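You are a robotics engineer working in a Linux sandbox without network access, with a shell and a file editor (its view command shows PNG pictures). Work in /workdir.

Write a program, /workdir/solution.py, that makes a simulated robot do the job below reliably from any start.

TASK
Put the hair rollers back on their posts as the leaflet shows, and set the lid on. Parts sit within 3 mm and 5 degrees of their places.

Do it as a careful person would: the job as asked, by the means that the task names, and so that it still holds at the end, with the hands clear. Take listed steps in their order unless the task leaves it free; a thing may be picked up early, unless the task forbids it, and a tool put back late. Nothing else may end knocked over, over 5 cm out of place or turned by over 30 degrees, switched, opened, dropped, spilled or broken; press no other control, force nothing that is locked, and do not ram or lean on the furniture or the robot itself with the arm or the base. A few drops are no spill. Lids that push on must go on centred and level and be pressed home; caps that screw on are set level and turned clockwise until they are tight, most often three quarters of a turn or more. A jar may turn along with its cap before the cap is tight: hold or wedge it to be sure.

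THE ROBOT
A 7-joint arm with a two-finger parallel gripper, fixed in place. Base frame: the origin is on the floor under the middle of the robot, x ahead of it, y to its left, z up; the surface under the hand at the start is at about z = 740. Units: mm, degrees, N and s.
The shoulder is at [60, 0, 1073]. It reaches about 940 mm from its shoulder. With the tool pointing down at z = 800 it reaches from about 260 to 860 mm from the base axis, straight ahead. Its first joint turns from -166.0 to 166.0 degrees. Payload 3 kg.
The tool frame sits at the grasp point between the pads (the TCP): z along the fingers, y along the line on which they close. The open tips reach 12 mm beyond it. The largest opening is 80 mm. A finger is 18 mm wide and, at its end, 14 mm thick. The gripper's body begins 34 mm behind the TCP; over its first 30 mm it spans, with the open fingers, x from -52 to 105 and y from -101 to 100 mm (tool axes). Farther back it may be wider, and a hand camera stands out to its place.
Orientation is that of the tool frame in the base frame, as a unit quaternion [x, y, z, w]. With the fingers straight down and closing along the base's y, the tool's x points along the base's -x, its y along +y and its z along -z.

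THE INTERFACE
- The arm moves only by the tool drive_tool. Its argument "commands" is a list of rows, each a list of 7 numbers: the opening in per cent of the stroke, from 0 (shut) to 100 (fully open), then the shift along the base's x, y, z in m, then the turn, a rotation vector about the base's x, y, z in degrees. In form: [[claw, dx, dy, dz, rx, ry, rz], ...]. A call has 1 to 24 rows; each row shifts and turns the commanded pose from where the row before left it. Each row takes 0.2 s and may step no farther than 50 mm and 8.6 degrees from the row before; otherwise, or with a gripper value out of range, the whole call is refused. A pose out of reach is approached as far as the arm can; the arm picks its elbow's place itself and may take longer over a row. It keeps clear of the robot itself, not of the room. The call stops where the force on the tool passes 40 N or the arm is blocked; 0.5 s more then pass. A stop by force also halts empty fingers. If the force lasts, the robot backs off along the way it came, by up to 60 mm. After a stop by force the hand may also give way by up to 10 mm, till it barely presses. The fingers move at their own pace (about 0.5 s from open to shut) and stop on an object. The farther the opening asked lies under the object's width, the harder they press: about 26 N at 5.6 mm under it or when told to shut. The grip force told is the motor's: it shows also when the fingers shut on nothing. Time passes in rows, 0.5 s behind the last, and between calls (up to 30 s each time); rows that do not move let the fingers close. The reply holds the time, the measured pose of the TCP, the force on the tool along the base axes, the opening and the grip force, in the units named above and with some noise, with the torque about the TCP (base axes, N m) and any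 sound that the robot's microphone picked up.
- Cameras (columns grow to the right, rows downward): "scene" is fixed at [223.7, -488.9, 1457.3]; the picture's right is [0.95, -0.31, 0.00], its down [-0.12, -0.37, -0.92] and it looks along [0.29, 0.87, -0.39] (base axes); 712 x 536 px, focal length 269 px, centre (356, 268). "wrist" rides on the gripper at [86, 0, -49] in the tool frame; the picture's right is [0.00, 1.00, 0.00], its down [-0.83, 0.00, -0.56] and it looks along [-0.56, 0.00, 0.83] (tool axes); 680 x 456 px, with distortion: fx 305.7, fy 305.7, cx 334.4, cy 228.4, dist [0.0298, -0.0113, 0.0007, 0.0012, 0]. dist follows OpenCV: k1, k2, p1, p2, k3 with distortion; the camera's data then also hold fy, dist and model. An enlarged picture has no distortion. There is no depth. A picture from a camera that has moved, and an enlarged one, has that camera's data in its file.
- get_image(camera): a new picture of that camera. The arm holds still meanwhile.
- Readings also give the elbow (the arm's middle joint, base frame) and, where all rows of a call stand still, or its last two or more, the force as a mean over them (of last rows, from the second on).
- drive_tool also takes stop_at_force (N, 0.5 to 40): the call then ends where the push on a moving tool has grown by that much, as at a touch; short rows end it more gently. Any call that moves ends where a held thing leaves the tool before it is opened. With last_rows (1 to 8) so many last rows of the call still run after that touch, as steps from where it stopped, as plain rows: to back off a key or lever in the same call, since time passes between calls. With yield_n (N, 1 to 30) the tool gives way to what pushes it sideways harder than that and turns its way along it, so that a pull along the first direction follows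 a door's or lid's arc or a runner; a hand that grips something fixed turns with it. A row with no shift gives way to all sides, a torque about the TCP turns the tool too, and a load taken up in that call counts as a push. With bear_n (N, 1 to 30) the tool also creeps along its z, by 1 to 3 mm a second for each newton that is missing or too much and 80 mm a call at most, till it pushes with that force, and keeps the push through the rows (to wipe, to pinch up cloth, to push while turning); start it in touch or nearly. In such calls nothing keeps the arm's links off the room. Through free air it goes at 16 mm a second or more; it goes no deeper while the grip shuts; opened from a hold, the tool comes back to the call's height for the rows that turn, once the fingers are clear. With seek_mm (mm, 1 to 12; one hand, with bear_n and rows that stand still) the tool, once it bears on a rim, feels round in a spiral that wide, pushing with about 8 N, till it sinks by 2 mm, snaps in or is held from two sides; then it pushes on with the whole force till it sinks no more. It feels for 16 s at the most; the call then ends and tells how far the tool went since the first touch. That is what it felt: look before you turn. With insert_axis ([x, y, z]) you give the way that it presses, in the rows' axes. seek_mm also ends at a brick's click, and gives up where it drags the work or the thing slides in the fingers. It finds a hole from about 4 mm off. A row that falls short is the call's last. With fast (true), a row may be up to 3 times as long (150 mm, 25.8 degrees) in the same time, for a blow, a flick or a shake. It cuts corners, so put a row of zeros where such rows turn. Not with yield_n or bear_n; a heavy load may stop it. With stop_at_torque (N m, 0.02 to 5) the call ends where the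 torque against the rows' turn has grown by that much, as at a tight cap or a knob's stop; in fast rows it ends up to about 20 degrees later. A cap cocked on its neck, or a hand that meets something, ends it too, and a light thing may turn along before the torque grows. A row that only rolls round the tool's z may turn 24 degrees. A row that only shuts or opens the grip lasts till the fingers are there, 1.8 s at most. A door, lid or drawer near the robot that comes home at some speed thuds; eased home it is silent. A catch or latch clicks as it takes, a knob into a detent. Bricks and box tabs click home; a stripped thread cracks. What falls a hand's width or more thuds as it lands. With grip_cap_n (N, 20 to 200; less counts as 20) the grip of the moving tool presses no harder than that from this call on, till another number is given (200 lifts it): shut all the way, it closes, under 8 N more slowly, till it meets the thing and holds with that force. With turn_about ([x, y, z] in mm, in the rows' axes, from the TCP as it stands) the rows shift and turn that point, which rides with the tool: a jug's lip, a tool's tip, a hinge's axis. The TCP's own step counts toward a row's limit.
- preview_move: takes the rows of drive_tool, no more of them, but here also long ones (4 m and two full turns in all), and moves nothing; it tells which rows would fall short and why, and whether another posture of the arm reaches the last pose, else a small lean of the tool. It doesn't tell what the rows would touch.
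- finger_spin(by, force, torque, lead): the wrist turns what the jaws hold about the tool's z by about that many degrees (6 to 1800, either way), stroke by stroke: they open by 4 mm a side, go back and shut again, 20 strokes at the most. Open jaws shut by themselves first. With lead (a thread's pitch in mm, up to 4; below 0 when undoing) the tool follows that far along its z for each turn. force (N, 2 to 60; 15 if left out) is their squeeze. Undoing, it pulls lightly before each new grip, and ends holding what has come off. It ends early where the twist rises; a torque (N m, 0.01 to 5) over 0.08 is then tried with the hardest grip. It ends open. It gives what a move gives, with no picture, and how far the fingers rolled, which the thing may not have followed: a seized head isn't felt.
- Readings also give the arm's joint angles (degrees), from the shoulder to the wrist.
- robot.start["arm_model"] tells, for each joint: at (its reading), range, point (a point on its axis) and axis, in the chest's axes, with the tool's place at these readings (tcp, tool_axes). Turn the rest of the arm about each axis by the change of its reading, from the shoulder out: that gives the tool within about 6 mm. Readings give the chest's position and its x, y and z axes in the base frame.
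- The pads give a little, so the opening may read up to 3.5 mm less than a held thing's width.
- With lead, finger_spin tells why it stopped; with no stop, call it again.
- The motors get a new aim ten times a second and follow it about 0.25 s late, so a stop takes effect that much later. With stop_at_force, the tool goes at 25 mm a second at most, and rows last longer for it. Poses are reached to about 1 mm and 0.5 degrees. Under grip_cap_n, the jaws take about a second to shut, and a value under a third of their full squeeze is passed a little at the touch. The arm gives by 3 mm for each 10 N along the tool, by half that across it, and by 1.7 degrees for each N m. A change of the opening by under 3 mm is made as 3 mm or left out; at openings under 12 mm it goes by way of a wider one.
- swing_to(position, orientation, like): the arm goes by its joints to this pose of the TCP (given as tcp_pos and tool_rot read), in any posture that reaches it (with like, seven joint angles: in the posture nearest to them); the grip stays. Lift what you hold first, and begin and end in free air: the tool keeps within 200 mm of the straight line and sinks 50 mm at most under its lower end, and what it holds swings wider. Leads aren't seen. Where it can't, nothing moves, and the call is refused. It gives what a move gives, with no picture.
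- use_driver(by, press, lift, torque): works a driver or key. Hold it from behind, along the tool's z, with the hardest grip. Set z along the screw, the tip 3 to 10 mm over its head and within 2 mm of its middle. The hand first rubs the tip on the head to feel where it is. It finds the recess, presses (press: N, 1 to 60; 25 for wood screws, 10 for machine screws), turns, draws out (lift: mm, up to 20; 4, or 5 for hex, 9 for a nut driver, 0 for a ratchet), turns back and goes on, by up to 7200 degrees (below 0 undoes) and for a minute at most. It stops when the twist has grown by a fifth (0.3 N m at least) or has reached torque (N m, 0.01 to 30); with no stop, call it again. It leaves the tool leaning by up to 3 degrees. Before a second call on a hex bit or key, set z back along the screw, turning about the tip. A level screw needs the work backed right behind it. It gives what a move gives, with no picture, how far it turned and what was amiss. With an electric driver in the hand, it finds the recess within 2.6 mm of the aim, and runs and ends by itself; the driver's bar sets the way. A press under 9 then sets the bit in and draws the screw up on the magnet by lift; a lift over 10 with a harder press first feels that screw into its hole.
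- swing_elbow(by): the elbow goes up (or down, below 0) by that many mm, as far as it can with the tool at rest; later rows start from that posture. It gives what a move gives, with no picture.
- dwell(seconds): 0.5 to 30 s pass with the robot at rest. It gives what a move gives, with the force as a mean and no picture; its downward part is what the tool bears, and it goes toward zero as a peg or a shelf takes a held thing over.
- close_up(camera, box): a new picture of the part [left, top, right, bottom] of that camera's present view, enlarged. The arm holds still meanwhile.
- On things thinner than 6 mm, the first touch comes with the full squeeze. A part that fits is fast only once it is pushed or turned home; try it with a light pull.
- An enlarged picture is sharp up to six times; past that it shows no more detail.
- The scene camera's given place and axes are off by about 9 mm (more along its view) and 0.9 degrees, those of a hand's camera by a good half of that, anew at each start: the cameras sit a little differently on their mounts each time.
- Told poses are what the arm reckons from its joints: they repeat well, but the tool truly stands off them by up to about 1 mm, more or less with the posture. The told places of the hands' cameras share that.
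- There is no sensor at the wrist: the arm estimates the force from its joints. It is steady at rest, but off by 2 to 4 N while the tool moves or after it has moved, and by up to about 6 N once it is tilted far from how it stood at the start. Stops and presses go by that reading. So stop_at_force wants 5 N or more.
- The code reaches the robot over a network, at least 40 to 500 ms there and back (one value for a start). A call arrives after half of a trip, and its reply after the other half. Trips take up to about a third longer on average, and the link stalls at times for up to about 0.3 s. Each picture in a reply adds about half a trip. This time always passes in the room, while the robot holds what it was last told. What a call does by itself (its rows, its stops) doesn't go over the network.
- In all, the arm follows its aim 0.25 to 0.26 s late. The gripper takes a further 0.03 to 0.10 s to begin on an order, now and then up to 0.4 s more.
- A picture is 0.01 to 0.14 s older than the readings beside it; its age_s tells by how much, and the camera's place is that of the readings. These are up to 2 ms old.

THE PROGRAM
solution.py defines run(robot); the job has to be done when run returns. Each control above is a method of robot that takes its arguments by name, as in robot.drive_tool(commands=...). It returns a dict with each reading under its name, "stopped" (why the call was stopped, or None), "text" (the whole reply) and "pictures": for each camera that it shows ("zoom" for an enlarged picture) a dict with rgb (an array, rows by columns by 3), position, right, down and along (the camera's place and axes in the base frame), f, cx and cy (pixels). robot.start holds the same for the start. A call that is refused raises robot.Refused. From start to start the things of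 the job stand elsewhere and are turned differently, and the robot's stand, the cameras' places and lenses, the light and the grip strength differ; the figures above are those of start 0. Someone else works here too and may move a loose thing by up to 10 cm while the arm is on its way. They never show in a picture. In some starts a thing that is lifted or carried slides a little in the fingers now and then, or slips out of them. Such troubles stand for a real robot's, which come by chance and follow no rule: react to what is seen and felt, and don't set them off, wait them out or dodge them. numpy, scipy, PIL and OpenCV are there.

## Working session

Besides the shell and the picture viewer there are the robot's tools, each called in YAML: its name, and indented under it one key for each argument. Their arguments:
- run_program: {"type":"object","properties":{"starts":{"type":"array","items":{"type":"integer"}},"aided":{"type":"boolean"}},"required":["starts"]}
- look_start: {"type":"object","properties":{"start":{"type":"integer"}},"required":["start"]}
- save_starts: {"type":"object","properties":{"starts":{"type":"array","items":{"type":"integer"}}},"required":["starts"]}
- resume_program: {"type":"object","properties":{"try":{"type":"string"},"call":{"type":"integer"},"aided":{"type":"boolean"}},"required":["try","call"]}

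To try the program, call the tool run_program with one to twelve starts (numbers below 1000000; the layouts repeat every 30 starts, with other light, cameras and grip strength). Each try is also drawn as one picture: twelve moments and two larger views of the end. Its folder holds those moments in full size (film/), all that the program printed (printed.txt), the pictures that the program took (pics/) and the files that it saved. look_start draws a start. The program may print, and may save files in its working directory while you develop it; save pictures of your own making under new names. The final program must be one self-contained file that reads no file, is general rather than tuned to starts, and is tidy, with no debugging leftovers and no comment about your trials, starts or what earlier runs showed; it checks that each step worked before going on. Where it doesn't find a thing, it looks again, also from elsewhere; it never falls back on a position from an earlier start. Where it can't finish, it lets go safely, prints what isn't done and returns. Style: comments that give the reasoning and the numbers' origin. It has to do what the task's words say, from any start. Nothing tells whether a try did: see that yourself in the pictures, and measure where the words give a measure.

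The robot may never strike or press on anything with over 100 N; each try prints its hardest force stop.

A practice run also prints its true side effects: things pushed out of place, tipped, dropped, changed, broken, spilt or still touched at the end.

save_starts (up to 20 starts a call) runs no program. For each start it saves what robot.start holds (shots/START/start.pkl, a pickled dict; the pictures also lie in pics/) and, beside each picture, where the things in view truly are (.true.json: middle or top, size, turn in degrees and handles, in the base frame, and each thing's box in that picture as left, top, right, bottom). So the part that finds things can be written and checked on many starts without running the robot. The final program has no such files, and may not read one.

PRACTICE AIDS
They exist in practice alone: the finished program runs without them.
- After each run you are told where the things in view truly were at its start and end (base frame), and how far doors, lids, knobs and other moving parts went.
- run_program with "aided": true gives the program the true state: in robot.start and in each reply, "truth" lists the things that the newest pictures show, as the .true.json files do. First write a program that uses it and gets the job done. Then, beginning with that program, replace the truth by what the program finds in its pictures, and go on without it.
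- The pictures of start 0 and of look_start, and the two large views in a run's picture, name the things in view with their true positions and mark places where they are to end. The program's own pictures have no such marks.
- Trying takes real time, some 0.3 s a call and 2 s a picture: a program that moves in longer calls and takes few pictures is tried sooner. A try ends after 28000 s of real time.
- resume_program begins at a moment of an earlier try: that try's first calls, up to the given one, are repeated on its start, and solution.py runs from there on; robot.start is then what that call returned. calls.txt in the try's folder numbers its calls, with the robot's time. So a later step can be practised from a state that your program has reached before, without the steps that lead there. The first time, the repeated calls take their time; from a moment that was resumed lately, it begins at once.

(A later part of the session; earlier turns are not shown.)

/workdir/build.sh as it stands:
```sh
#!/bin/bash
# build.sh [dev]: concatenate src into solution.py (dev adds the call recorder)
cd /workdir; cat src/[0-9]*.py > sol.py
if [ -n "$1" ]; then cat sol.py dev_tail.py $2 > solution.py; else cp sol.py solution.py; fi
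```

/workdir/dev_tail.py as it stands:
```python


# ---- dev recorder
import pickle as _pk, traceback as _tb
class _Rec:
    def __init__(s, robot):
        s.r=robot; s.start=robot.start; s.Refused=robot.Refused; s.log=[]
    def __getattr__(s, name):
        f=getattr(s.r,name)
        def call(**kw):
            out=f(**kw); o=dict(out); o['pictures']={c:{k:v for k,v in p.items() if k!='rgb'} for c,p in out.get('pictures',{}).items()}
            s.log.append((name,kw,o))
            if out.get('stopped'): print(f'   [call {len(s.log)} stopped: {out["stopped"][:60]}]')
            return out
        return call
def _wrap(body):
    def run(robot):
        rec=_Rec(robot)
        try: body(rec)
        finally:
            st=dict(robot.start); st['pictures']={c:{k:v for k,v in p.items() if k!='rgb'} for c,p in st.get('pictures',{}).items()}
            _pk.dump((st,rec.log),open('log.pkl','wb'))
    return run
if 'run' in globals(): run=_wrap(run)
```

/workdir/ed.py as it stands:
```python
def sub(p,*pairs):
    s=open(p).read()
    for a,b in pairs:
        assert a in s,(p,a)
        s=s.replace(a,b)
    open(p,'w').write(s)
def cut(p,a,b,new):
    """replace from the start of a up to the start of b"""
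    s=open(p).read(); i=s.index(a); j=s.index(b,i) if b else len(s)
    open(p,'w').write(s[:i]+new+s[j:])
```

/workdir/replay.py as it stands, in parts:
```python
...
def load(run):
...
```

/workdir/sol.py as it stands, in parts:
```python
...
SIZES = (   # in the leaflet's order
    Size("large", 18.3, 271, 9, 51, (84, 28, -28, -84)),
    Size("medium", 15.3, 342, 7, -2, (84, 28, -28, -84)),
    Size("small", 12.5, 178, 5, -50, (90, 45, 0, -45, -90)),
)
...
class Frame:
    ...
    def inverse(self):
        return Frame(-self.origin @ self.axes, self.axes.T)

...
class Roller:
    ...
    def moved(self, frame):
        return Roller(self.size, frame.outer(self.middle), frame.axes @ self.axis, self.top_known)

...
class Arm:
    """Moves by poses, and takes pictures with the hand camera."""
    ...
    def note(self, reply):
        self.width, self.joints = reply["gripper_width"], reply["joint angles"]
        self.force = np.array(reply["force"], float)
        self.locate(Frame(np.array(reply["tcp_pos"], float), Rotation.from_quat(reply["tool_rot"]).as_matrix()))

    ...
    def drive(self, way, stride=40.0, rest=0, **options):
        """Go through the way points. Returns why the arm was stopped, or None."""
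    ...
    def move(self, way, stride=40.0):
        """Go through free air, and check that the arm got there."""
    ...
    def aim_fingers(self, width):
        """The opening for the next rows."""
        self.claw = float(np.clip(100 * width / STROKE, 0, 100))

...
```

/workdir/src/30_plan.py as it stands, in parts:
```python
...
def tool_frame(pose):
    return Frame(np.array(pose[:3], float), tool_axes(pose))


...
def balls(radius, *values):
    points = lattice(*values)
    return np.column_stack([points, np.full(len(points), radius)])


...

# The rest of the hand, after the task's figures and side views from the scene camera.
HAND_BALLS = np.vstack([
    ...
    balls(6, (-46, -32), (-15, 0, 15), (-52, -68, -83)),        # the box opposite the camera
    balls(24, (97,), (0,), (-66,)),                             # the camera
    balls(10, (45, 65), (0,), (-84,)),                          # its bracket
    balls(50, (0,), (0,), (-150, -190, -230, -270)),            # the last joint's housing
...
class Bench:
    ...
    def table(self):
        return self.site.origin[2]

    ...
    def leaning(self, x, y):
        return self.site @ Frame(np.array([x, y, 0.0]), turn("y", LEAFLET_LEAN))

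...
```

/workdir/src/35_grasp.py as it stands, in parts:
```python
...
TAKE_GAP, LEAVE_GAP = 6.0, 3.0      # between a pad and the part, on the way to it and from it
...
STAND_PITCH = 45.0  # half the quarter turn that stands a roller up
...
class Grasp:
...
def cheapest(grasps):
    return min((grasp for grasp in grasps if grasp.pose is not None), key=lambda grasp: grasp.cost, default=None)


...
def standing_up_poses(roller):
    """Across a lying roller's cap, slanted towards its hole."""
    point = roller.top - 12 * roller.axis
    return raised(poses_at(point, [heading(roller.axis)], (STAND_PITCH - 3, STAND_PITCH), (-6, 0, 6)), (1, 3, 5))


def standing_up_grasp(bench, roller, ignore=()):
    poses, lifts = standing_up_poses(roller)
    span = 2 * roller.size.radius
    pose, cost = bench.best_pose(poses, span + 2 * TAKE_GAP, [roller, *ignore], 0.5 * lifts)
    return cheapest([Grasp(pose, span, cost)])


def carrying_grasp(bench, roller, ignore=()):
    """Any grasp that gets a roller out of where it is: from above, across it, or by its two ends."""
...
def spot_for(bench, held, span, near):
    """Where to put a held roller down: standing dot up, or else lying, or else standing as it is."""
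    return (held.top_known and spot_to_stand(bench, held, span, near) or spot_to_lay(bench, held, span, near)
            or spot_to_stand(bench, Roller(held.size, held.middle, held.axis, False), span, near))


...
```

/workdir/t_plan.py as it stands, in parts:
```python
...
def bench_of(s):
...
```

```bash
cd /workdir; grep -v "call .* stopped: stopped in row .*changed by" runs/011_start2/printed.txt | head -60 | cut -c1-260
```

```text
posts [np.float32(8.7), np.float32(3.6)] [635.4 379.6 740.7] [-0.37 -3.63  2.12 -0.1   0.42  0.21] 0.10089830486599882
 take large [651. 177. 772.] [0. 0. 1.] True [651. 177. 795.  15.   0.   0.] 0
  load 37.1 foot [ 0.5 -0.  -0. ] top [-0.2 -0.  -0. ] 0.82
  heater [-0.   0.2  0. ] 0.94
  mount 0 [686. 464. 836.  37.   0.   0.] 1.6
 take large [801. 141. 772.] [0. 0. 1.] True [801. 141. 795.   8.   0.   0.] 0
   [call 43 stopped: stopped in row 9: the held thing left the tool; the commande]
Setback: the arm did not get where it was sent (stopped in row 9: the held thing left the tool; the commanded pose is now the measured one)
  stock [0] [('s', [724.0, 171.0, 753.0], [0.3, 0.9, -0.0]), ('l', [749.0, 293.0, 759.0], [-0.0, 1.0, 0.0]), ('m', [832.0, 58.0, 756.0], [0.9, 0.4, 0.0]), ('m', [762.0, 384.0, 756.0], [0.6, 0.8, 0.0])] 13
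 take large [467.  25. 772.] [0. 0. 1.] True [467.  25. 795.   0.   0.   0.] 0
  load 38.1 foot [0.3 0.  0.6] top [-0.6  0.   0.6] 0.72
  heater [ 0.2 -0.3 -0. ] 0.8
  mount 1 [687. 408. 835.  45.  -0.   0.] 2.2
 take large [540. 210. 772.] [0. 0. 1.] True [540. 210. 795.  22.   0.   0.] 0
  load 37.2 foot [0.6 0.2 0.3] top [0.  0.2 0.3] 0.74
  heater [-0.   0.3 -0. ] 0.77
  mount 2 [686. 352. 835.  45.   0.  -0.] 2.0
 take small [724. 171. 753.] [ 0.3  0.9 -0. ] False [724. 171. 756.  71.  10.   0.] 3
  load 25.0 foot [ 0.5  0.1 -0.4] top [0.2 0.1 1.3] 0.74
  load 25.0 foot [0.3 0.1 0.8] top [ 0.5  0.1 -0.3] 0.71
  down [385. 320. 756. -45.  10.   0.] 2.4 [386.7 319.2 753.1] [-0.71  0.71  0.  ]
 take small [481. 234. 772.] [0. 0. 1.] True [481. 234. 795.  30.   0.   0.] 0
  load 25.2 foot [-0.5  0.2  0.5] top [-0.9  0.2  0.5] 0.93
  load 25.0 foot [-0.4  0.2  0.7] top [-1.2  0.1  0.7] 0.79
  down [385.  80. 795.  15.  -0.  -0.] 2.8 [385.6  79.7 771.5] [ 0. -0.  1.]
  changed
 take small [386. 320. 753.] [-0.7  0.7  0. ] False [386. 320. 756. 135.   0.   0.] 2
  load 25.0 foot [ 1.2  0.1 -0.3] top [ 1.2  0.1 -0.4] 0.71
  load 25.0 foot [ 1.4  0.2 -1.1] top [1.5 0.1 2.1] 0.69
  load 25.0 foot [-0.3  0.1  0.5] top [-0.3  0.1 -0.2] 0.64
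  down [386. 320. 757.  45.  -3.   0.] 2.5 [385.6 320.  753.2] [0.7  0.71 0.  ]
 take small [386. 320. 753.] [ 0.7  0.7 -0. ] True [399. 334. 758.  45.  42.   0.] 7
  load 25.3 foot [-1.5  0.1  1.8] top [0.1 0.1 0.2] 0.84
  load 25.3 foot [ 0.1  0.  -0.1] top [-0.  0.  0.] 0.84
  down [399. 333. 760.  45.  44.   0.] 2.1 [386.3 319.2 752.7] [0.71 0.71 0.01]
 take small [387. 320. 753.] [ 0.7  0.7 -0. ] True [400. 333. 758.  45.  42.   0.] 7
  load 25.3 foot [-1.3  0.   2. ] top [0.1 0.  0.5] 0.84
  load 25.3 foot [ 0.1  0.  -0.1] top [ 0.  0. -0.] 0.84
  down [399. 333. 760.  45.  44.   0.] 2.2 [385.4 319.8 752.9] [0.7  0.71 0.  ]
 take small [386. 321. 753.] [ 0.7  0.7 -0. ] True [399. 334. 758.  46.  42.   0.] 7
  load 25.3 foot [-1.2  0.1  2. ] top [0.2 0.1 0.5] 0.85
  load 25.3 foot [ 0.2  0.  -0.2] top [ 0.1  0.  -0.1] 0.85
  down [399. 333. 759.  45.  44.   0.] 2.2 [386.  319.5 752.8] [0.71 0.71 0.  ]
 take small [386. 320. 753.] [ 0.7  0.7 -0. ] True [400. 334. 758.  45.  42.   0.] 7
  load 25.3 foot [-1.3  0.2  1.3] top [-0.1  0.2 -0. ] 0.88
  load 25.3 foot [-0.7  0.   0.8] top [-0.2  0.   0.2] 0.82
  down [399. 333. 759.  45.  44.   0.] 2.9 [384.5 318.9 753.7] [ 0.71  0.71 -0.  ]
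 take small [384. 320. 753.] [ 0.7  0.7 -0. ] True [397. 334. 758.  45.  42.   0.] 7
  load 25.3 foot [-1.2  0.1  1.9] top [0.2 0.1 0.4] 0.82
  load 25.3 foot [ 0.  0. -0.] top [ 0.1  0.  -0. ] 0.82
  down [399. 333. 759.  45.  44.   0.] 2.3 [386.6 320.  752.9] [0.71 0.71 0.01]
 take small [387. 321. 753.] [ 0.7  0.7 -0. ] True [400. 334. 758.  45.  42.   0.] 7
  load 25.3 foot [-1.3  0.1  1.8] top [0.2 0.1 0.2] 0.82
  load 25.3 foot [ 0.1  0.  -0.1] top [0. 0. 0.] 0.82
  down [399. 333. 759.  45.  44.   0.] 2.5 [385.2 319.7 753.3] [ 0.71  0.71 -0.  ]
 take small [386. 321. 753.] [ 0.7  0.7 -0. ] True [399. 334. 758.  46.  42.   0.] 7
  load 25.3 foot [-1.4  0.1  2. ] top [0.1 0.1 0.4] 0.85
  load 25.3 foot [ 0.2  0.  -0.2] top [-0.   0.   0.1] 0.85
  down [399. 333. 759.  45.  44.   0.] 2.4 [385.6 319.8 753.1] [0.71 0.7  0.  ]
 take small [386. 321. 753.] [ 0.7  0.7 -0. ] True [400. 334. 758.  45.  42.   0.] 7
```

```bash
cd /workdir && cat > dev_probe.py <<'E'
def _probe(robot):
    np.set_printoptions(suppress=True)
    arm=Arm(robot); arm.aim_fingers(30)
    for pitch,roll,z0 in ((0,0,775),(-30,0,800),(-38,0,810),(-45,0,815),(-55,0,830),(-65,0,845),(30,0,780),(45,0,780),(55,0,790),(65,0,800),(75,0,810),(0,20,790),(0,35,805)):
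        yaw=90 if pitch<=0 and not roll else -90 if pitch>0 else 0
        p=np.array([385,400,z0,yaw if pitch<=0 else 90,pitch,roll],float)
        arm.move([np.r_[arm.pose[:2],max(arm.pose[2],880),arm.pose[3:]],np.r_[p[:2],880,p[3:]],p])
        g=p.copy(); g[2]=738
        arm.drive([g],stride=4.0,stop_at_force=6)
        print(pitch,roll,(arm.pose-[0,0,740,0,0,0]).round(1),arm.force)
run=_wrap(_probe)
E
./build.sh dev dev_probe.py
```

```text
(no output)
```

run_program:
  starts: [2]

```text
start 2: the program crashed; ended at 62 s after 22 calls; force stops 2, the hardest at 143 N; side effects: none; picture: runs/012_start2/film.png
truly, at the start (base frame, mm): large hair roller middle [539.0, 210.0, 771.0], turned 102.0 degrees; large hair roller middle [468.0, 25.0, 771.0], turned 125.0 degrees; large hair roller middle [650.0, 178.0, 771.0], turned 92.0 degrees; large hair roller middle [801.0, 142.0, 771.0], turned 91.0 degrees; medium hair roller middle [589.0, 117.0, 771.0], turned 79.0 degrees; medium hair roller middle [696.0, 71.0, 771.0], turned 99.0 degrees; medium hair roller middle [795.0, 281.0, 771.0], turned 107.0 degrees; medium hair roller middle [832.0, 58.0, 755.0], turned 117.0 degrees; small hair roller middle [487.0, 133.0, 771.0], turned 55.0 degrees; small hair roller middle [481.0, 234.0, 771.0], turned 108.0 degrees; small hair roller middle [560.0, 58.0, 771.0], turned 10.0 degrees; small hair roller middle [638.0, 111.0, 771.0], turned 83.0 degrees; small hair roller middle [724.0, 171.0, 752.0], turned -19.0 degrees; clear lid middle [519.0, 613.0, 789.0], turned -1.0 degrees; roller heater middle [635.0, 380.0, 784.0], turned -90.0 degrees
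truly, at the end (base frame, mm): large hair roller middle [539.0, 210.0, 771.0], turned 102.0 degrees; large hair roller middle [468.0, 25.0, 771.0], turned 125.0 degrees; large hair roller middle [650.0, 178.0, 771.0], turned 92.0 degrees; large hair roller middle [801.0, 142.0, 771.0], turned 91.0 degrees; medium hair roller middle [589.0, 117.0, 771.0], turned 79.0 degrees; medium hair roller middle [696.0, 71.0, 771.0], turned 99.0 degrees; medium hair roller middle [795.0, 281.0, 771.0], turned 107.0 degrees; medium hair roller middle [832.0, 58.0, 755.0], turned 117.0 degrees; small hair roller middle [487.0, 133.0, 771.0], turned 55.0 degrees; small hair roller middle [481.0, 234.0, 771.0], turned 108.0 degrees; small hair roller middle [560.0, 58.0, 771.0], turned 10.0 degrees; small hair roller middle [638.0, 111.0, 771.0], turned 83.0 degrees; small hair roller middle [724.0, 171.0, 752.0], turned -19.0 degrees; clear lid middle [519.0, 616.0, 789.0], turned -1.0 degrees; roller heater middle [635.0, 380.0, 784.0], turned -90.0 degrees
   [call 2 stopped: stopped in row 8: the force on the tool changed by as much a]
0 0 [385.7 399.9  12.5  90.2  -0.2  -0. ] [-0.2 -0.4  6.6]
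   [call 4 stopped: stopped in row 14: the force on the tool changed by as much ]
-30 0 [384.4 399.9  15.2  89.9 -30.1  -0.1] [ 2.6  1.3 -0.6]
   [call 6 stopped: stopped in row 15: the force on the tool changed by as much ]
-38 0 [385.5 400.6  19.9  90.1 -37.8   0.2] [2.8 0.4 0.9]
   [call 8 stopped: stopped in row 13: the force on the tool changed by as much ]
-45 0 [384.7 399.8  32.7  90.  -45.   -0.1] [3.3 2.2 0.3]
   [call 10 stopped: stopped in row 12: the force on the tool passed its limit at]
-55 0 [384.7 400.4  50.3  89.9 -55.1   0.1] [ 2.3  0.2 -0.7]
   [call 12 stopped: stopped in row 11: the force on the tool changed by as much ]
-65 0 [384.5 400.1  68.8  90.  -64.5   0.1] [ 3.8  1.5 -2.2]
   [call 15 stopped: stopped in row 9: the force on the tool changed by as much a]
30 0 [385.5 400.4  15.1  89.9  29.7  -0.1] [ 1.5 -0.2  1. ]
   [call 17 stopped: stopped in row 9: the force on the tool changed by as much a]
45 0 [384.8 399.9  15.4  89.9  45.    0.1] [ 2.  -0.5  2.2]
   [call 19 stopped: stopped in row 5: the force on the tool changed by as much a]
55 0 [385.7 400.7  38.6  90.6  54.8  -0.1] [ 3.  -2.   1.8]
   [call 21 stopped: stopped in row 2: the force on the tool changed by as much a]
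65 0 [384.9 401.   59.2  89.8  63.   -0. ] [3.  2.5 0.3]
   [call 22 stopped: stopped in row 9: the force on the tool passed its limit at ]
Traceback (most recent call last):
  File "solution.py", line 1807, in run
    try: body(rec)
         ~~~~^^^^^
  File "solution.py", line 1819, in _probe
    arm.move([np.r_[arm.pose[:2],max(arm.pose[2],880),arm.pose[3:]],np.r_[p[:2],880,p[3:]],p])
    ~~~~~~~~^^^^^^^^^^^^^^^^^^^^^^^^^^^^^^^^^^^^^^^^^^^^^^^^^^^^^^^^^^^^^^^^^^^^^^^^^^^^^^^^^^
  File "solution.py", line 1303, in move
    raise Setback(f"the arm did not get where it was sent ({stopped or np.round(miss)})")
<run_path>.Setback: the arm did not get where it was sent (stopped in row 9: the force on the tool passed its limit at 143 N (the readings are from after the stop); the commanded pose is now the measured one)
```

```bash
cd /workdir && python - <<'E'
from ed import *
sub('src/30_plan.py',
('''    balls(24, (97,), (0,), (-66,)),                             # the camera
''','''    *(balls(5, (x,), (-11, 0, 11), (z,)) for x, z in ((95, -53), (105, -68), (80, -62), (89, -78))),    # the camera
    balls(14, (93,), (0,), (-65,)),
'''),
("# The rest of the hand, after the task's figures and side views from the scene camera.","# The rest of the hand, after the task's figures, side views from the scene camera and touches on the table."))
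sub('src/35_grasp.py',
("point = roller.top - 12 * roller.axis","point = roller.top - 10 * roller.axis"),
("(STAND_PITCH - 3, STAND_PITCH), (-6, 0, 6)), (1, 3, 5))","(STAND_PITCH - 4, STAND_PITCH), (-6, 0, 6)), (1, 3, 5))"),
("2 * TAKE_GAP, [roller, *ignore], 0.5 * lifts)\n    return cheapest([Grasp(pose, span, cost)])\n\n\ndef carrying","2 * TAKE_GAP, [roller, *ignore], 0.5 * lifts - 0.3 * (poses[:, 4] - STAND_PITCH))\n    return cheapest([Grasp(pose, span, cost)])\n\n\ndef carrying"))
E
cat > dev_tail.py <<'E'


# ---- dev recorder
import pickle as _pk, traceback as _tb, builtins as _bi, time as _tm
_LOG=[]; _OUT=[]
def print(*a):
    _OUT.append(f'{len(_LOG):4d} '+' '.join(map(str,a)))
class _Rec:
    def __init__(s, robot):
        s.r=robot; s.start=robot.start; s.Refused=robot.Refused; s.log=_LOG
    def __getattr__(s, name):
        f=getattr(s.r,name)
        def call(**kw):
            if len(_LOG)>_MAX_CALLS: raise RuntimeError('dev call limit')
            out=f(**kw); o=dict(out); o['pictures']={c:{k:v for k,v in p.items() if k!='rgb'} for c,p in out.get('pictures',{}).items()}
            s.log.append((name,kw,o))
            if out.get('stopped') and 'as much as was asked' not in out['stopped']: print(f'   [stopped: {out["stopped"][:90]}]')
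            if 'sound' in out['text']: print('   [',[l for l in out['text'].split('\n') if 'sound' in l],']')
            return out
        return call
_MAX_CALLS=600
def _wrap(body):
    def run(robot):
        rec=_Rec(robot); t=_tm.time()
        try: body(rec)
        except Exception: _OUT.append(_tb.format_exc()); _bi.print(_tb.format_exc()[-300:])
        finally:
            st=dict(robot.start); st['pictures']={c:{k:v for k,v in p.items() if k!='rgb'} for c,p in st.get('pictures',{}).items()}
            _pk.dump((st,rec.log),open('log.pkl','wb')); open('out.txt','w').write('\n'.join(_OUT)+'\n')
            _bi.print(round(_tm.time()-t),'s;',' | '.join(l[:70] for l in _OUT if 'Setback' in l or l[5:6].isupper()))
    return run
if 'run' in globals(): run=_wrap(run)
E
./build.sh dev; python - <<'E' 2>&1 | grep -v posts
from t_plan import *
np.set_printoptions(suppress=True)
b=bench_of(2); b.leaflet=b.leaning(210,0)
for sz in SIZES:
    r=Roller(sz,np.array([386,320,740+sz.radius]),np.array([.707,.707,0])); g=standing_up_grasp(b,r); h=r.moved(tool_frame(g.pose).inverse())
    t=time.time(); s=spot_for(b,h,g.span,g.pose[:3]); print(g.pose.round(),s.pose.round(),h.moved(tool_frame(s.pose)).axis.round(2),time.time()-t)
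E
```

```text
[401. 335. 759.  45.  45.   0.] [385. 349. 792.  90. -45.  -0.] [-0. -0.  1.] 0.09580159187316895
[401. 335. 756.  45.  45.   0.] [385. 349. 792.  90. -45.  -0.] [-0. -0.  1.] 0.08886408805847168
[401. 335. 758.  45.  45.   0.] [385. 345. 792.  90. -45.  -0.] [-0. -0.  1.] 0.0908663272857666
```

run_program:
  starts: [3,4,7,13]

```text
start 3: the program ran to its end; ended at 1330 s after 601 calls; force stops 1, the hardest at 40 N; side effects: none; picture: runs/013_start3/film.png
truly, at the start (base frame, mm): large hair roller middle [469.0, 311.0, 771.0], turned 109.0 degrees; large hair roller middle [431.0, 214.0, 771.0], turned 100.0 degrees; large hair roller middle [673.0, 252.0, 771.0], turned 105.0 degrees; large hair roller middle [779.0, 173.0, 771.0], turned 94.0 degrees; medium hair roller middle [529.0, 247.0, 771.0], turned 147.0 degrees; medium hair roller middle [687.0, 123.0, 771.0], turned 64.0 degrees; medium hair roller middle [786.0, 237.0, 771.0], turned 74.0 degrees; medium hair roller middle [777.0, 108.0, 755.0], turned 117.0 degrees; small hair roller middle [538.0, 150.0, 771.0], turned 107.0 degrees; small hair roller middle [581.0, 226.0, 771.0], turned 93.0 degrees; small hair roller middle [616.0, 97.0, 771.0], turned 54.0 degrees; small hair roller middle [613.0, 163.0, 771.0], turned 95.0 degrees; small hair roller middle [727.0, 218.0, 752.0], turned 0.0 degrees; clear lid middle [591.0, 669.0, 789.0], turned 1.0 degrees
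truly, at the end (base frame, mm): large hair roller middle [687.0, 514.0, 812.0], turned 110.0 degrees; large hair roller middle [467.0, 173.0, 758.0], turned 48.0 degrees; large hair roller middle [686.0, 401.0, 812.0], turned 106.0 degrees; large hair roller middle [687.0, 457.0, 812.0], turned 117.0 degrees; medium hair roller middle [529.0, 247.0, 771.0], turned 147.0 degrees; medium hair roller middle [687.0, 123.0, 771.0], turned 64.0 degrees; medium hair roller middle [777.0, 108.0, 755.0], turned 117.0 degrees; small hair roller middle [538.0, 150.0, 771.0], turned 107.0 degrees; small hair roller middle [581.0, 226.0, 771.0], turned 93.0 degrees; small hair roller middle [616.0, 97.0, 771.0], turned 54.0 degrees; small hair roller middle [613.0, 163.0, 771.0], turned 95.0 degrees; small hair roller middle [386.0, 551.0, 771.0], turned -156.0 degrees; clear lid middle [591.0, 669.0, 789.0], turned 1.0 degrees; roller heater middle [635.0, 430.0, 784.0], turned -90.0 degrees
"solution.py", line 1278, in send
    reply = self.robot.drive_tool(commands=commands, **options)
  File "solution.py", line 1803, in call
    if len(_LOG)>_MAX_CALLS: raise RuntimeError('dev call limit')
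                             ^^^^^^^^^^^^^^^^^^^^^^^^^^^^^^^^^^^^
RuntimeError: dev call limit

1103 s;   44 Setback: the arm did not get where it was sent (stopped in row 4:

start 4: the program ran to its end; ended at 647 s after 267 calls; force stops 0; side effects: none; picture: runs/013_start4/film.png
truly, at the start (base frame, mm): large hair roller middle [455.0, 166.0, 771.0], turned 130.0 degrees; large hair roller middle [424.0, 49.0, 771.0], turned 110.0 degrees; large hair roller middle [674.0, 149.0, 771.0], turned 96.0 degrees; large hair roller middle [836.0, 52.0, 771.0], turned 91.0 degrees; medium hair roller middle [545.0, 167.0, 771.0], turned -140.0 degrees; medium hair roller middle [583.0, 68.0, 771.0], turned 112.0 degrees; medium hair roller middle [767.0, 266.0, 771.0], turned -91.0 degrees; medium hair roller middle [783.0, -7.0, 755.0], turned 89.0 degrees; small hair roller middle [484.0, 64.0, 771.0], turned 73.0 degrees; small hair roller middle [598.0, 153.0, 771.0], turned 103.0 degrees; small hair roller middle [635.0, -14.0, 771.0], turned 61.0 degrees; small hair roller middle [684.0, 93.0, 771.0], turned 98.0 degrees; small hair roller middle [768.0, 142.0, 752.0], turned 16.0 degrees; clear lid middle [618.0, 578.0, 789.0], turned -1.0 degrees
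truly, at the end (base frame, mm): large hair roller middle [686.0, 358.0, 812.0], turned 154.0 degrees; large hair roller middle [685.0, 415.0, 812.0], turned 134.0 degrees; large hair roller middle [686.0, 246.0, 812.0], turned 97.0 degrees; large hair roller middle [686.0, 302.0, 812.0], turned 129.0 degrees; medium hair roller middle [632.0, 358.0, 812.0], turned -142.0 degrees; medium hair roller middle [632.0, 413.0, 812.0], turned 144.0 degrees; medium hair roller middle [633.0, 302.0, 812.0], turned 155.0 degrees; medium hair roller middle [633.0, 246.0, 812.0], turned 165.0 degrees; small hair roller middle [584.0, 374.0, 812.0], turned 179.0 degrees; small hair roller middle [584.0, 330.0, 812.0], turned 157.0 degrees; small hair roller middle [635.0, -14.0, 771.0], turned 61.0 degrees; small hair roller middle [584.0, 420.0, 812.0], turned 128.0 degrees; small hair roller middle [768.0, 142.0, 752.0], turned 16.0 degrees; clear lid middle [618.0, 578.0, 789.0], turned -1.0 degrees; drying rack middle [680.0, -122.0, 789.0], turned 90.0 degrees; white pump middle [742.0, -80.0, 812.0], turned 90.0 degrees
547 s;  207 Setback: the fingers met something on their way down |  227 Setback: the fingers met something on their way down |  247 Setback: the fingers met something on their way down |  267 Setback: the fingers met something on their way down

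start 7: the program ran to its end; ended at 712 s after 345 calls; force stops 0; side effects: roller lid is still touched; picture: runs/013_start7/film.png
truly, at the start (base frame, mm): large hair roller middle [395.0, 326.0, 771.0], turned 159.0 degrees; large hair roller middle [497.0, 181.0, 771.0], turned 136.0 degrees; large hair roller middle [589.0, 438.0, 771.0], turned 128.0 degrees; large hair roller middle [717.0, 465.0, 771.0], turned 142.0 degrees; medium hair roller middle [482.0, 344.0, 771.0], turned 131.0 degrees; medium hair roller middle [591.0, 286.0, 771.0], turned 109.0 degrees; medium hair roller middle [606.0, 586.0, 771.0], turned 140.0 degrees; medium hair roller middle [702.0, 353.0, 755.0], turned 138.0 degrees; small hair roller middle [531.0, 261.0, 771.0], turned 47.0 degrees; small hair roller middle [516.0, 395.0, 771.0], turned 111.0 degrees; small hair roller middle [560.0, 357.0, 771.0], turned -95.0 degrees; small hair roller middle [652.0, 528.0, 771.0], turned 107.0 degrees; small hair roller middle [672.0, 422.0, 752.0], turned 66.0 degrees; clear lid middle [251.0, 702.0, 789.0], turned 50.0 degrees; roller heater middle [428.0, 541.0, 784.0], turned -45.0 degrees
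truly, at the end (base frame, mm): large hair roller middle [444.0, 596.0, 812.0], turned -157.0 degrees; large hair roller middle [405.0, 636.0, 812.0], turned -179.0 degrees; large hair roller middle [484.0, 557.0, 812.0], turned -158.0 degrees; large hair roller middle [523.0, 517.0, 812.0], turned -164.0 degrees; medium hair roller middle [367.0, 599.0, 812.0], turned 154.0 degrees; medium hair roller middle [407.0, 559.0, 812.0], turned 161.0 degrees; medium hair roller middle [446.0, 520.0, 812.0], turned 154.0 degrees; medium hair roller middle [486.0, 480.0, 812.0], turned -142.0 degrees; small hair roller middle [392.0, 505.0, 812.0], turned 156.0 degrees; small hair roller middle [424.0, 473.0, 812.0], turned 160.0 degrees; small hair roller middle [456.0, 442.0, 812.0], turned -142.0 degrees; clear lid middle [256.0, 697.0, 789.0], turned 50.0 degrees; roller heater middle [428.0, 541.0, 784.0], turned -45.0 degrees
594 s;  276 Setback: the fingers closed to 19.9 mm, on a part that is 16 mm w |  299 Setback: the fingers closed to 19.9 mm, on a part that is 16 mm w |  322 Setback: the fingers closed to 19.9 mm, on a part that is 16 mm w |  345 Setback: the fingers closed to 19.9 mm, on a part that is 16 mm w

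start 13: the program ran to its end; ended at 778 s after 336 calls; force stops 2, the hardest at 115 N; side effects: roller lid is still touched; picture: runs/013_start13/film.png
truly, at the start (base frame, mm): large hair roller middle [513.0, 152.0, 771.0], turned 104.0 degrees; large hair roller middle [432.0, 13.0, 771.0], turned 63.0 degrees; large hair roller middle [648.0, 154.0, 771.0], turned 100.0 degrees; large hair roller middle [855.0, 89.0, 771.0], turned 118.0 degrees; medium hair roller middle [573.0, 85.0, 771.0], turned 107.0 degrees; medium hair roller middle [650.0, -13.0, 771.0], turned 92.0 degrees; medium hair roller middle [785.0, 135.0, 771.0], turned 99.0 degrees; medium hair roller middle [790.0, -12.0, 755.0], turned 111.0 degrees; small hair roller middle [495.0, 54.0, 771.0], turned 163.0 degrees; small hair roller middle [502.0, 220.0, 771.0], turned 88.0 degrees; small hair roller middle [521.0, 5.0, 771.0], turned 76.0 degrees; small hair roller middle [777.0, 78.0, 771.0], turned 120.0 degrees; small hair roller middle [649.0, 52.0, 752.0], turned 19.0 degrees; clear lid middle [632.0, 567.0, 789.0], turned 4.0 degrees
truly, at the end (base frame, mm): large hair roller middle [686.0, 357.0, 812.0], turned 134.0 degrees; large hair roller middle [686.0, 414.0, 812.0], turned 97.0 degrees; large hair roller middle [686.0, 303.0, 812.0], turned 84.0 degrees; large hair roller middle [686.0, 247.0, 812.0], turned 142.0 degrees; medium hair roller middle [633.0, 414.0, 812.0], turned 138.0 degrees; medium hair roller middle [633.0, 302.0, 812.0], turned -148.0 degrees; medium hair roller middle [633.0, 358.0, 812.0], turned 114.0 degrees; medium hair roller middle [633.0, 246.0, 812.0], turned -158.0 degrees; small hair roller middle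 [585.0, 375.0, 812.0], turned -92.0 degrees; small hair roller middle [585.0, 286.0, 812.0], turned 104.0 degrees; small hair roller middle [585.0, 420.0, 812.0], turned 112.0 degrees; small hair roller middle [585.0, 331.0, 812.0], turned -153.0 degrees; small hair roller middle [585.0, 239.0, 812.0], turned -171.0 degrees; clear lid middle [632.0, 565.0, 789.0], turned 4.0 degrees; roller heater middle [635.0, 330.0, 784.0], turned -90.0 degrees; leaflet middle [895.0, 394.0, 873.0], turned -91.0 degrees
649 s;   25 Setback: the arm did not get where it was sent (stopped in row 5: |  128 Setback: the arm did not get where it was sent (stopped in row 5: |  313 Setback: the fingers closed to 19.9 mm, on a part that is 16 mm w |  336 Setback: the fingers closed to 19.9 mm, on a part that is 16 mm w
```

```bash
cd /workdir; f() { grep -v "^.....  load\|^.....  heater" runs/$1/out.txt | cut -c1-230; }; echo == 13; f 013_start13 | head -62; echo == 4; f 013_start4 | tail -14; echo == 3; f 013_start3 | head -24
```

```text
== 13
  16 posts [np.float32(10.2), np.float32(4.0)] [634.3 330.2 740.6] [-3.2   2.41 -0.99  0.09  0.44 -0.03] 0.04149844019581326
  21  take large [431.  13. 772.] [0. 0. 1.] True [431.  13. 795.   0.   0.   0.] 0
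  25    [stopped: stopped in row 5: the held thing left the tool; the commanded pose is now the measured one]
  25 Setback: the arm did not get where it was sent (stopped in row 5: the held thing left the tool; the commanded pose is now the measured one)
  40   stock [] [('s', [648.0, 53.0, 753.0], [0.3, -0.9, -0.0]), ('m', [789.0, -11.0, 756.0], [0.9, 0.4, 0.0])] 13
  43  take large [430.  13. 772.] [0. 0. 1.] True [430.  13. 795.  -0.   0.   0.] 0
  51   mount 0 [685. 414. 835.  30.  -0.   0.] 1.4
  56  take large [513. 151. 772.] [0. 0. 1.] True [513. 151. 795.  15.   0.   0.] 0
  64   mount 1 [685. 357. 836.  45.  -0.   0.] 1.7
  69  take large [647. 154. 772.] [0. 0. 1.] True [647. 154. 795.  60.   0.   0.] 1
  77   mount 2 [685. 302. 836.  45.  -0.  -0.] 1.6
  82  take large [854.  88. 772.] [0. 0. 1.] True [854.  88. 795.  22. -10.   0.] 2
  90   mount 3 [685. 245. 835.  46. -10.  -0.] 2.2
  95  take medium [572.  85. 772.] [0. 0. 1.] True [572.  85. 795.   7.   0.   0.] 0
 103   mount 4 [632. 413. 836.  38.  -0.   0.] 1.6
 109  take medium [784. 135. 772.] [0. 0. 1.] True [784. 135. 795.  23.   0.   0.] 0
 112    [stopped: stopped in row 1: the force on the tool passed its limit at 40 N (the readings are from af]
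 117   mount 5 [632. 358. 837.  38.   0.  -0.] 2.0
 123  take medium [650. -13. 772.] [0. 0. 1.] True [650. -13. 795. -75. -10.   0.] 4
 128    [stopped: stopped in row 5: the held thing left the tool; the commanded pose is now the measured one]
 128 Setback: the arm did not get where it was sent (stopped in row 5: the held thing left the tool; the commanded pose is now the measured one)
 143   stock [0, 1, 2, 3, 4, 5] [('s', [648.0, 53.0, 753.0], [0.3, -0.9, -0.0]), ('m', [789.0, -11.0, 756.0], [0.9, 0.4, 0.0])] 17
 147  take medium [650. -12. 772.] [0. 0. 1.] True [650. -12. 795. -75. -10.   0.] 3
 156   mount 6 [632. 301. 836.  38. -10.   0.] 2.2
 161  take medium [789. -12. 756.] [ 0.9  0.4 -0. ] True [789. -12. 762. 111.  20.   0.] 19
 170   down [383. 149. 761.  45.   0.   0.] 3.9 [384.4 149.5 757.3] [ 0.7  -0.71  0.  ]
 176  take medium [382. 147. 756.] [ 0.7 -0.7  0. ] True [397. 132. 757. -45.  45.   0.] 6
 186   down [384. 119. 792.  60. -45.  -0.] 2.9 [384.4 120.6 771.5] [ 0. -0.  1.]
 191  take medium [385. 121. 772.] [0. 0. 1.] True [385. 121. 795.  23.   0.   0.] 0
 199   mount 7 [631. 246. 835.  38.  -0.  -0.] 1.5
 204  take small [521.   5. 772.] [0. 0. 1.] True [521.   5. 795.  -0.   0.   0.] 1
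 212   mount 8 [584. 420. 836.  38.  -0.  -0.] 1.8
 217  take small [494.  54. 772.] [0. 0. 1.] True [494.  54. 795.   7.   0.   0.] 1
 226   mount 9 [584. 375. 835. 113.   0.   0.] 2.1
 232  take small [776.  78. 772.] [0. 0. 1.] True [776.  78. 795.   8.   0.   0.] 1
 241   mount 10 [585. 327. 837.  97.  -3.  -0.] 1.7
 246  take small [501. 220. 772.] [0. 0. 1.] True [501. 220. 795.  30.   0.   0.] 1
 254   mount 11 [582. 283. 837.  46.  -4.  -0.] 3.4
 260  take small [648.  53. 753.] [ 0.3 -0.9 -0. ] True [648.  53. 756. -71.   0.   0.] 2
 273   down [625.  60. 758.   0.  -8.   0.] 3.0 [626.4  60.8 755.4] [0.99 0.   0.16]
 279  take small [626.  62. 753.] [ 1.  0. -0.] True [647.  62. 758.   0.  45.   0.] 7
 289   down [622.  87. 793.  60. -45.  -0.] 2.7 [624.   90.3 771.4] [ 0.   -0.01  1.  ]
 294  take small [624.  92. 772.] [0. 0. 1.] True [624.  92. 795.   8.   0.   0.] 1
 297    [stopped: stopped in row 1: the force on the tool passed its limit at 115 N (the readings are from a]
 302   mount 12 [584. 240. 837.  45.   0.  -0.] 1.9
 310  lid [ 0.1 -1.6  0. ] 0.77 [629. 567. 835.   1.  -8.   0.]
 313 Setback: the fingers closed to 19.9 mm, on a part that is 16 mm wide
 328   stock [0, 1, 2, 3, 4, 5, 6, 7, 8, 9, 10, 11, 12] [] 19
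 333  lid [-0.5 -1.2  0. ] 0.85 [630. 565. 835.   0.  -8.   0.]
 336 Setback: the fingers closed to 19.9 mm, on a part that is 16 mm wide
== 4
 186   mount 9 [584. 373. 836. 112.  -0.  -0.] 1.7
 191  take small [598. 152. 772.] [0. 0. 1.] True [598. 152. 795.  38.   0.   0.] 1
 199   mount 10 [585. 328. 838.  90.  -3.   0.] 1.1
 205  take small [634. -14. 772.] [0. 0. 1.] True [634. -14. 795. -53. -10.   0.] 4
 207 Setback: the fingers met something on their way down
 222   stock [0, 1, 2, 3, 4, 5, 6, 7, 8, 9, 10] [('s', [768.0, 142.0, 753.0], [0.3, -1.0, 0.0])] 19
 225  take small [635. -14. 772.] [0. 0. 1.] True [635. -14. 795. -53. -10.   0.] 4
 227 Setback: the fingers met something on their way down
 242   stock [0, 1, 2, 3, 4, 5, 6, 7, 8, 9, 10] [('s', [768.0, 141.0, 753.0], [0.3, -1.0, 0.0])] 19
 245  take small [634. -14. 772.] [0. 0. 1.] True [634. -14. 795. -53. -10.   0.] 4
 247 Setback: the fingers met something on their way down
 262   stock [0, 1, 2, 3, 4, 5, 6, 7, 8, 9, 10] [('s', [768.0, 142.0, 753.0], [0.3, -1.0, 0.0])] 20
 265  take small [634. -14. 772.] [0. 0. 1.] True [634. -14. 795. -52. -10.   0.] 4
 267 Setback: the fingers met something on their way down
== 3
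  16 posts [np.float32(9.2), np.float32(3.7)] [636.6 429.6 740.7] [ 2.39  7.97  3.66  0.33 -0.1  -0.01] 0.10835133563751582
  26  take large [470. 311. 772.] [0. 0. 1.] True [470. 311. 795.  38. -10.   0.] 2
  34   mount 0 [688. 514. 835.  37. -10.  -0.] 1.9
  39  take large [432. 214. 772.] [0. 0. 1.] True [432. 214. 795.  30.   0.   0.] 0
  44    [stopped: stopped in row 4: the held thing left the tool; the commanded pose is now the measured one]
  44 Setback: the arm did not get where it was sent (stopped in row 4: the held thing left the tool; the commanded pose is now the measured one)
  59   stock [0] [('s', [729.0, 218.0, 753.0], [0.0, -1.0, -0.0]), ('m', [779.0, 108.0, 756.0], [0.9, 0.4, 0.0]), ('l', [469.0, 173.0, 759.0], [-0.8, 0.7, 0.0])] 13
  63  take large [781. 173. 772.] [0. 0. 1.] True [781. 173. 795.  23.   0.   0.] 0
  71   mount 1 [687. 457. 836.  45.  -0.   0.] 2.1
  76  take large [674. 252. 772.] [0. 0. 1.] True [674. 252. 795.  45.   0.   0.] 0
  84   mount 2 [688. 402. 835.  45.   0.  -0.] 1.9
  89  take medium [788. 237. 772.] [0. 0. 1.] True [788. 237. 795.  15.   0.   0.] 0
  98   down [416. 369. 795.  45.   0.  -0.] 3.2 [417.8 370.7 772. ] [-0. -0.  1.]
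 103  take small [728. 218. 753.] [-0. -1.  0.] True [728. 218. 756.  90.  10.   0.] 3
 113   down [385. 521. 757. -23.  10.   0.] 2.3 [387.1 519.  753.1] [-0.92  0.38 -0.  ]
 119  take small [388. 519. 753.] [-0.9  0.4  0. ] True [368. 527. 758. 158.  45.   0.] 8
 131   down [388. 543. 789. 105. -45.   0.] 3.5 [386.2 550.7 772.2] [0. 0. 1.]
 136  take small [388. 550. 772.] [0. 0. 1.] True [388. 550. 795.  60.   0.   0.] 0
 145   down [387. 550. 795.  60.   0.   0.] 2.6 [386.4 551.9 771.3] [-0.01  0.    1.  ]
 150  take small [387. 551. 772.] [0. 0. 1.] True [387. 551. 795.  60.   0.   0.] 0
 159   down [387. 550. 795.  60.   0.   0.] 3.0 [386.3 552.  771.7] [ 0. -0.  1.]
 165  take small [387. 551. 772.] [0. 0. 1.] True [387. 551. 795.  60.   0.   0.] 0
 174   down [387. 550. 794.  60.  -0.   0.] 2.9 [386.3 551.6 771.6] [ 0.   -0.01  1.  ]
 179  take small [387. 550. 772.] [0. 0. 1.] True [387. 550. 795.  60.   0.   0.] 0
```

```bash
cd /workdir && cat > calls.py <<'E'
import sys,replay,numpy as np
np.set_printoptions(suppress=True,linewidth=170)
st,log=replay.load(sys.argv[1])
for n in range(int(sys.argv[2]),int(sys.argv[3])+1):
    nm,k,o=log[n-1]
    if nm=='drive_tool':
        C=np.array(k['commands']); print(n,len(C),'claw',C[0,0].round(),'sum',(C[:,1:4].sum(0)*1000).round(1),{a:b for a,b in k.items() if a!='commands'},'t',o['time'],o['tcp_pos'],'F',o['force'],'w',o['gripper_width'],o['grasp_force'],(o['stopped'] or '')[:150])
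    else: print(n,nm,[p['file'].split('/')[-1] for p in o['pictures'].values()])
E
python calls.py 013_start13 292 302; python calls.py 013_start13 108 114; grep -A3 " 297 \| 112 " runs/013_start13/out.txt | cut -c1-200; python calls.py 013_start4 204 208;  python calls.py 013_start13 22 26; python calls.py 013_start13 125 129
```

```text
292 get_image ['332_wrist.png']
293 19 claw 100.0 sum [2.1 4.3 2.5] {} t 700.1 [625.5, 90.4, 859.5] F [-0.3, 0.0, 0.6] w 79.8 0.1 
294 get_image ['335_wrist.png']
295 3 claw 46.0 sum [ -1.2   1.5 -20. ] {} t 703.8 [624.0, 92.6, 839.1] F [0.5, -0.4, -0.2] w 37.5 0.0 
296 9 claw 46.0 sum [  0.1  -0.7 -44.5] {'stop_at_force': 8.0} t 706.3 [624.0, 91.0, 795.7] F [-0.8, -0.3, 0.0] w 37.5 0.0 
297 2 claw 0.0 sum [0. 0. 0.] {} t 707.2 [624.1, 91.0, 795.9] F [-1.2, -0.9, 0.1] w 24.8 19.7 stopped in row 1: the force on the tool passed its limit at 115 N (the readings are from after the stop); the commanded pose is now the measured one
298 4 claw 0.0 sum [-0.   0.1 30. ] {} t 708.7 [623.8, 90.8, 825.8] F [0.4, 0.0, -1.3] w 24.5 19.9 
299 14 claw 0.0 sum [-39.6 149.3  86.1] {} t 712.3 [584.9, 240.6, 911.4] F [-0.5, 0.4, -0.5] w 24.5 19.6 
300 get_image ['341_wrist.png']
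301 3 claw 0.0 sum [ -0.9  -0.7 -18.6] {} t 713.8 [583.9, 240.3, 893.4] F [-0.7, -0.2, -0.4] w 24.5 19.5 
302 12 claw 0.0 sum [ -0.1  -0.4 -58.5] {'stop_at_force': 10.0} t 716.9 [584.5, 239.8, 836.8] F [-0.9, 0.3, 5.1] w 24.6 19.9 
108 12 claw 100.0 sum [ 152.  -279.2  -40.7] {} t 251.8 [784.1, 135.0, 859.7] F [0.7, -0.8, -1.3] w 80.0 0.2 
109 get_image ['133_wrist.png']
110 3 claw 53.0 sum [  0.4  -0.  -20. ] {} t 254.7 [784.5, 134.6, 840.0] F [0.4, -0.3, -1.3] w 43.0 0.0 
111 10 claw 53.0 sum [ -0.1   0.4 -45.4] {'stop_at_force': 8.0} t 257.3 [784.2, 135.0, 795.3] F [-0.2, -1.0, -0.8] w 43.0 0.1 
112 2 claw 0.0 sum [0. 0. 0.] {} t 258.4 [784.0, 135.1, 795.7] F [0.4, -0.7, -0.8] w 30.7 19.5 stopped in row 1: the force on the tool passed its limit at 40 N (the readings are from after the stop); the commanded pose is now the measured one
113 4 claw 0.0 sum [-0.  0. 30.] {} t 259.9 [784.0, 135.1, 825.5] F [0.2, -0.5, -1.6] w 30.7 20.1 
114 21 claw 0.0 sum [-151.9  222.9   86.2] {} t 264.8 [631.5, 358.8, 911.7] F [-0.1, 0.6, -1.0] w 30.7 20.0 
 112    [stopped: stopped in row 1: the force on the tool passed its limit at 40 N (the readings are from af]
 115   load 30.7 foot [ 1.1 -0.1 -0. ] top [ 0.  -0.1 -0. ] 0.96
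 115   heater [-0.2 -0.1 -0. ] 0.73
 117   mount 5 [632. 358. 837.  38.   0.  -0.] 2.0
--
 297    [stopped: stopped in row 1: the force on the tool passed its limit at 115 N (the readings are from a]
 300   load 24.5 foot [ 1.1 -0.1  1.1] top [-1.6 -0.1  1.2] 0.94
 300   heater [-0.4 -0.2 -0. ] 0.83
 302   mount 12 [584. 240. 837.  45.   0.  -0.] 1.9
204 9 claw 100.0 sum [ 10.4 -70.9 -66. ] {} t 465.3 [634.0, -15.0, 859.6] F [0.2, 0.6, -0.2] w 79.9 0.0 
205 get_image ['240_wrist.png']
206 3 claw 46.0 sum [  0.3   0.4 -20. ] {} t 468.0 [634.7, -14.3, 839.7] F [0.6, 1.1, -0.9] w 37.7 0.0 
207 9 claw 46.0 sum [ -0.3   0.2 -44.8] {'stop_at_force': 8.0} t 470.7 [635.0, -13.3, 799.8] F [0.9, 0.9, -0.4] w 37.7 0.0 stopped in row 9: the force on the tool changed by as much as was asked; the commanded pose now lies on the row's line, as far along as the tool got
208 2 claw 46.0 sum [0. 0. 0.] {} t 471.8 [635.1, -13.7, 800.2] F [0.8, 0.7, -0.2] w 37.7 0.1 
22 3 claw 61.0 sum [ -1.5  -0.1 -19.6] {} t 65.5 [431.0, 13.3, 839.2] F [0.9, 0.5, -0.3] w 49.0 0.1 
23 9 claw 61.0 sum [  0.3  -0.3 -44.6] {'stop_at_force': 8.0} t 68.0 [431.0, 12.9, 794.7] F [0.8, -0.8, -0.6] w 49.0 0.1 
24 2 claw 0.0 sum [0. 0. 0.] {} t 69.7 [430.9, 12.9, 794.6] F [0.6, -0.8, -0.6] w 37.5 20.4 
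25 5 claw 0.0 sum [-0.  -0.1 30. ] {} t 71.2 [431.0, 13.4, 824.3] F [0.2, -0.6, -1.1] w 0.0 8.2 stopped in row 5: the held thing left the tool; the commanded pose is now the measured one
26 2 claw 0.0 sum [0. 0. 0.] {} t 72.3 [431.1, 13.2, 824.3] F [0.2, -0.9, -1.0] w 0.0 13.7 
125 10 claw 53.0 sum [  0.6  -0.2 -45.2] {'stop_at_force': 8.0} t 288.0 [650.3, -12.5, 794.7] F [0.0, -0.9, -0.1] w 43.0 0.0 
126 2 claw 0.0 sum [0. 0. 0.] {} t 289.3 [650.3, -12.6, 794.8] F [0.3, -1.0, -0.2] w 31.9 20.0 
127 5 claw 0.0 sum [ 0.  0. 30.] {} t 290.9 [649.8, -12.6, 825.3] F [0.1, 0.0, -1.6] w 31.9 20.0 
128 24 claw 0.0 sum [-15.  273.9 100.3] {} t 292.5 [649.7, -4.3, 925.0] F [0.0, -1.1, -0.5] w 0.0 15.7 stopped in row 5: the held thing left the tool; the commanded pose is now the measured one
129 2 claw 0.0 sum [0. 0. 0.] {} t 293.6 [649.7, -4.2, 925.1] F [0.0, -1.2, -0.4] w 0.0 15.8 
```

```bash
cd /workdir && sed -n 294,298p runs/013_start13/calls.txt; cat > dev_probe.py <<'E'
def _probe(robot):
    arm=Arm.__new__(Arm); arm.robot=robot; arm.note(robot.start)
    z=[0]*6
    def show(t,r): _bi.print(t,r['stopped'] and r['stopped'][:70],r['gripper_width'],r['grasp_force'],r['force'],r['time'])
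    for k in range(6):
        ws=[34,31,28,25,22,0,0]
        show('steps',robot.drive_tool(commands=[[w*1.25,*z] for w in ws]))
        show('open',robot.drive_tool(commands=[[46,*z]]*2+[[46,0.0004*(-1)**k,0.002*(-1)**k,0,0,0,0],[46,*z]])) if k<5 else None
    for k in range(6):
        robot.drive_tool(commands=[[46,*z]]*2+[[46,0.0004*(-1)**k,0.002*(-1)**k,0,0,0,0],[46,*z]])
        show('snap',robot.drive_tool(commands=[[0,*z]]*2))
run=_wrap(_probe)
E
sed -i 's/;/;/' dev_probe.py; sed -i "s/show('open',\(.*\)) if k<5 else None/\1/" dev_probe.py; ./build.sh dev dev_probe.py
```

```text
294 700.3 s get_image
295 703.8 s drive_tool
296 706.3 s drive_tool
297 707.2 s drive_tool
298 708.7 s drive_tool
```

resume_program:
  try: "013_start13"
  call: 296

```text
start 13: the program ran to its end; ended at 762 s after 24 calls; force stops 1, the hardest at 40 N; side effects: roller small is still touched; picture: runs/014_start13/film.png
truly, at the start (base frame, mm): large hair roller middle [513.0, 152.0, 771.0], turned 104.0 degrees; large hair roller middle [432.0, 13.0, 771.0], turned 63.0 degrees; large hair roller middle [648.0, 154.0, 771.0], turned 100.0 degrees; large hair roller middle [855.0, 89.0, 771.0], turned 118.0 degrees; medium hair roller middle [573.0, 85.0, 771.0], turned 107.0 degrees; medium hair roller middle [650.0, -13.0, 771.0], turned 92.0 degrees; medium hair roller middle [785.0, 135.0, 771.0], turned 99.0 degrees; medium hair roller middle [790.0, -12.0, 755.0], turned 111.0 degrees; small hair roller middle [495.0, 54.0, 771.0], turned 163.0 degrees; small hair roller middle [502.0, 220.0, 771.0], turned 88.0 degrees; small hair roller middle [521.0, 5.0, 771.0], turned 76.0 degrees; small hair roller middle [777.0, 78.0, 771.0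], turned 120.0 degrees; small hair roller middle [649.0, 52.0, 752.0], turned 19.0 degrees; clear lid middle [632.0, 567.0, 789.0], turned 4.0 degrees
truly, at the end (base frame, mm): large hair roller middle [686.0, 357.0, 812.0], turned 134.0 degrees; large hair roller middle [686.0, 414.0, 812.0], turned 97.0 degrees; large hair roller middle [686.0, 303.0, 812.0], turned 84.0 degrees; large hair roller middle [686.0, 247.0, 812.0], turned 142.0 degrees; medium hair roller middle [633.0, 414.0, 812.0], turned 138.0 degrees; medium hair roller middle [633.0, 302.0, 812.0], turned -148.0 degrees; medium hair roller middle [633.0, 358.0, 812.0], turned 114.0 degrees; medium hair roller middle [633.0, 246.0, 812.0], turned -158.0 degrees; small hair roller middle [585.0, 375.0, 812.0], turned -92.0 degrees; small hair roller middle [585.0, 286.0, 812.0], turned 104.0 degrees; small hair roller middle [585.0, 420.0, 812.0], turned 112.0 degrees; small hair roller middle [585.0, 331.0, 812.0], turned -153.0 degrees; small hair roller middle [625.0, 92.0, 771.0], turned 152.0 degrees; clear lid middle [632.0, 567.0, 789.0], turned 4.0 degrees; drying rack middle [680.0, -123.0, 789.0], turned 90.0 degrees; roller heater middle [635.0, 330.0, 784.0], turned -90.0 degrees
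steps None 24.6 19.6 [-0.7, -0.3, -0.5] 709.1
steps None 24.8 20.3 [-0.5, -0.9, 1.8] 712.8
steps None 24.8 20.1 [0.0, 0.0, -0.4] 716.6
steps None 24.8 20.4 [0.2, -0.2, 0.1] 725.4
steps None 24.8 20.3 [-0.3, -0.5, 0.2] 733.9
steps None 24.8 19.9 [-0.1, -1.0, 0.4] 742.7
snap None 24.8 19.6 [-0.2, -0.1, 0.7] 747.1
snap None 24.8 19.9 [-0.2, 0.2, 0.4] 750.0
snap None 24.8 20.3 [-0.7, -0.7, 0.2] 753.0
snap None 24.8 20.2 [0.0, 0.1, 0.0] 756.0
snap None 24.8 19.9 [-0.1, -0.1, 0.2] 758.9
snap None 24.8 20.1 [-0.2, 0.1, -0.1] 761.9
30 s;
```

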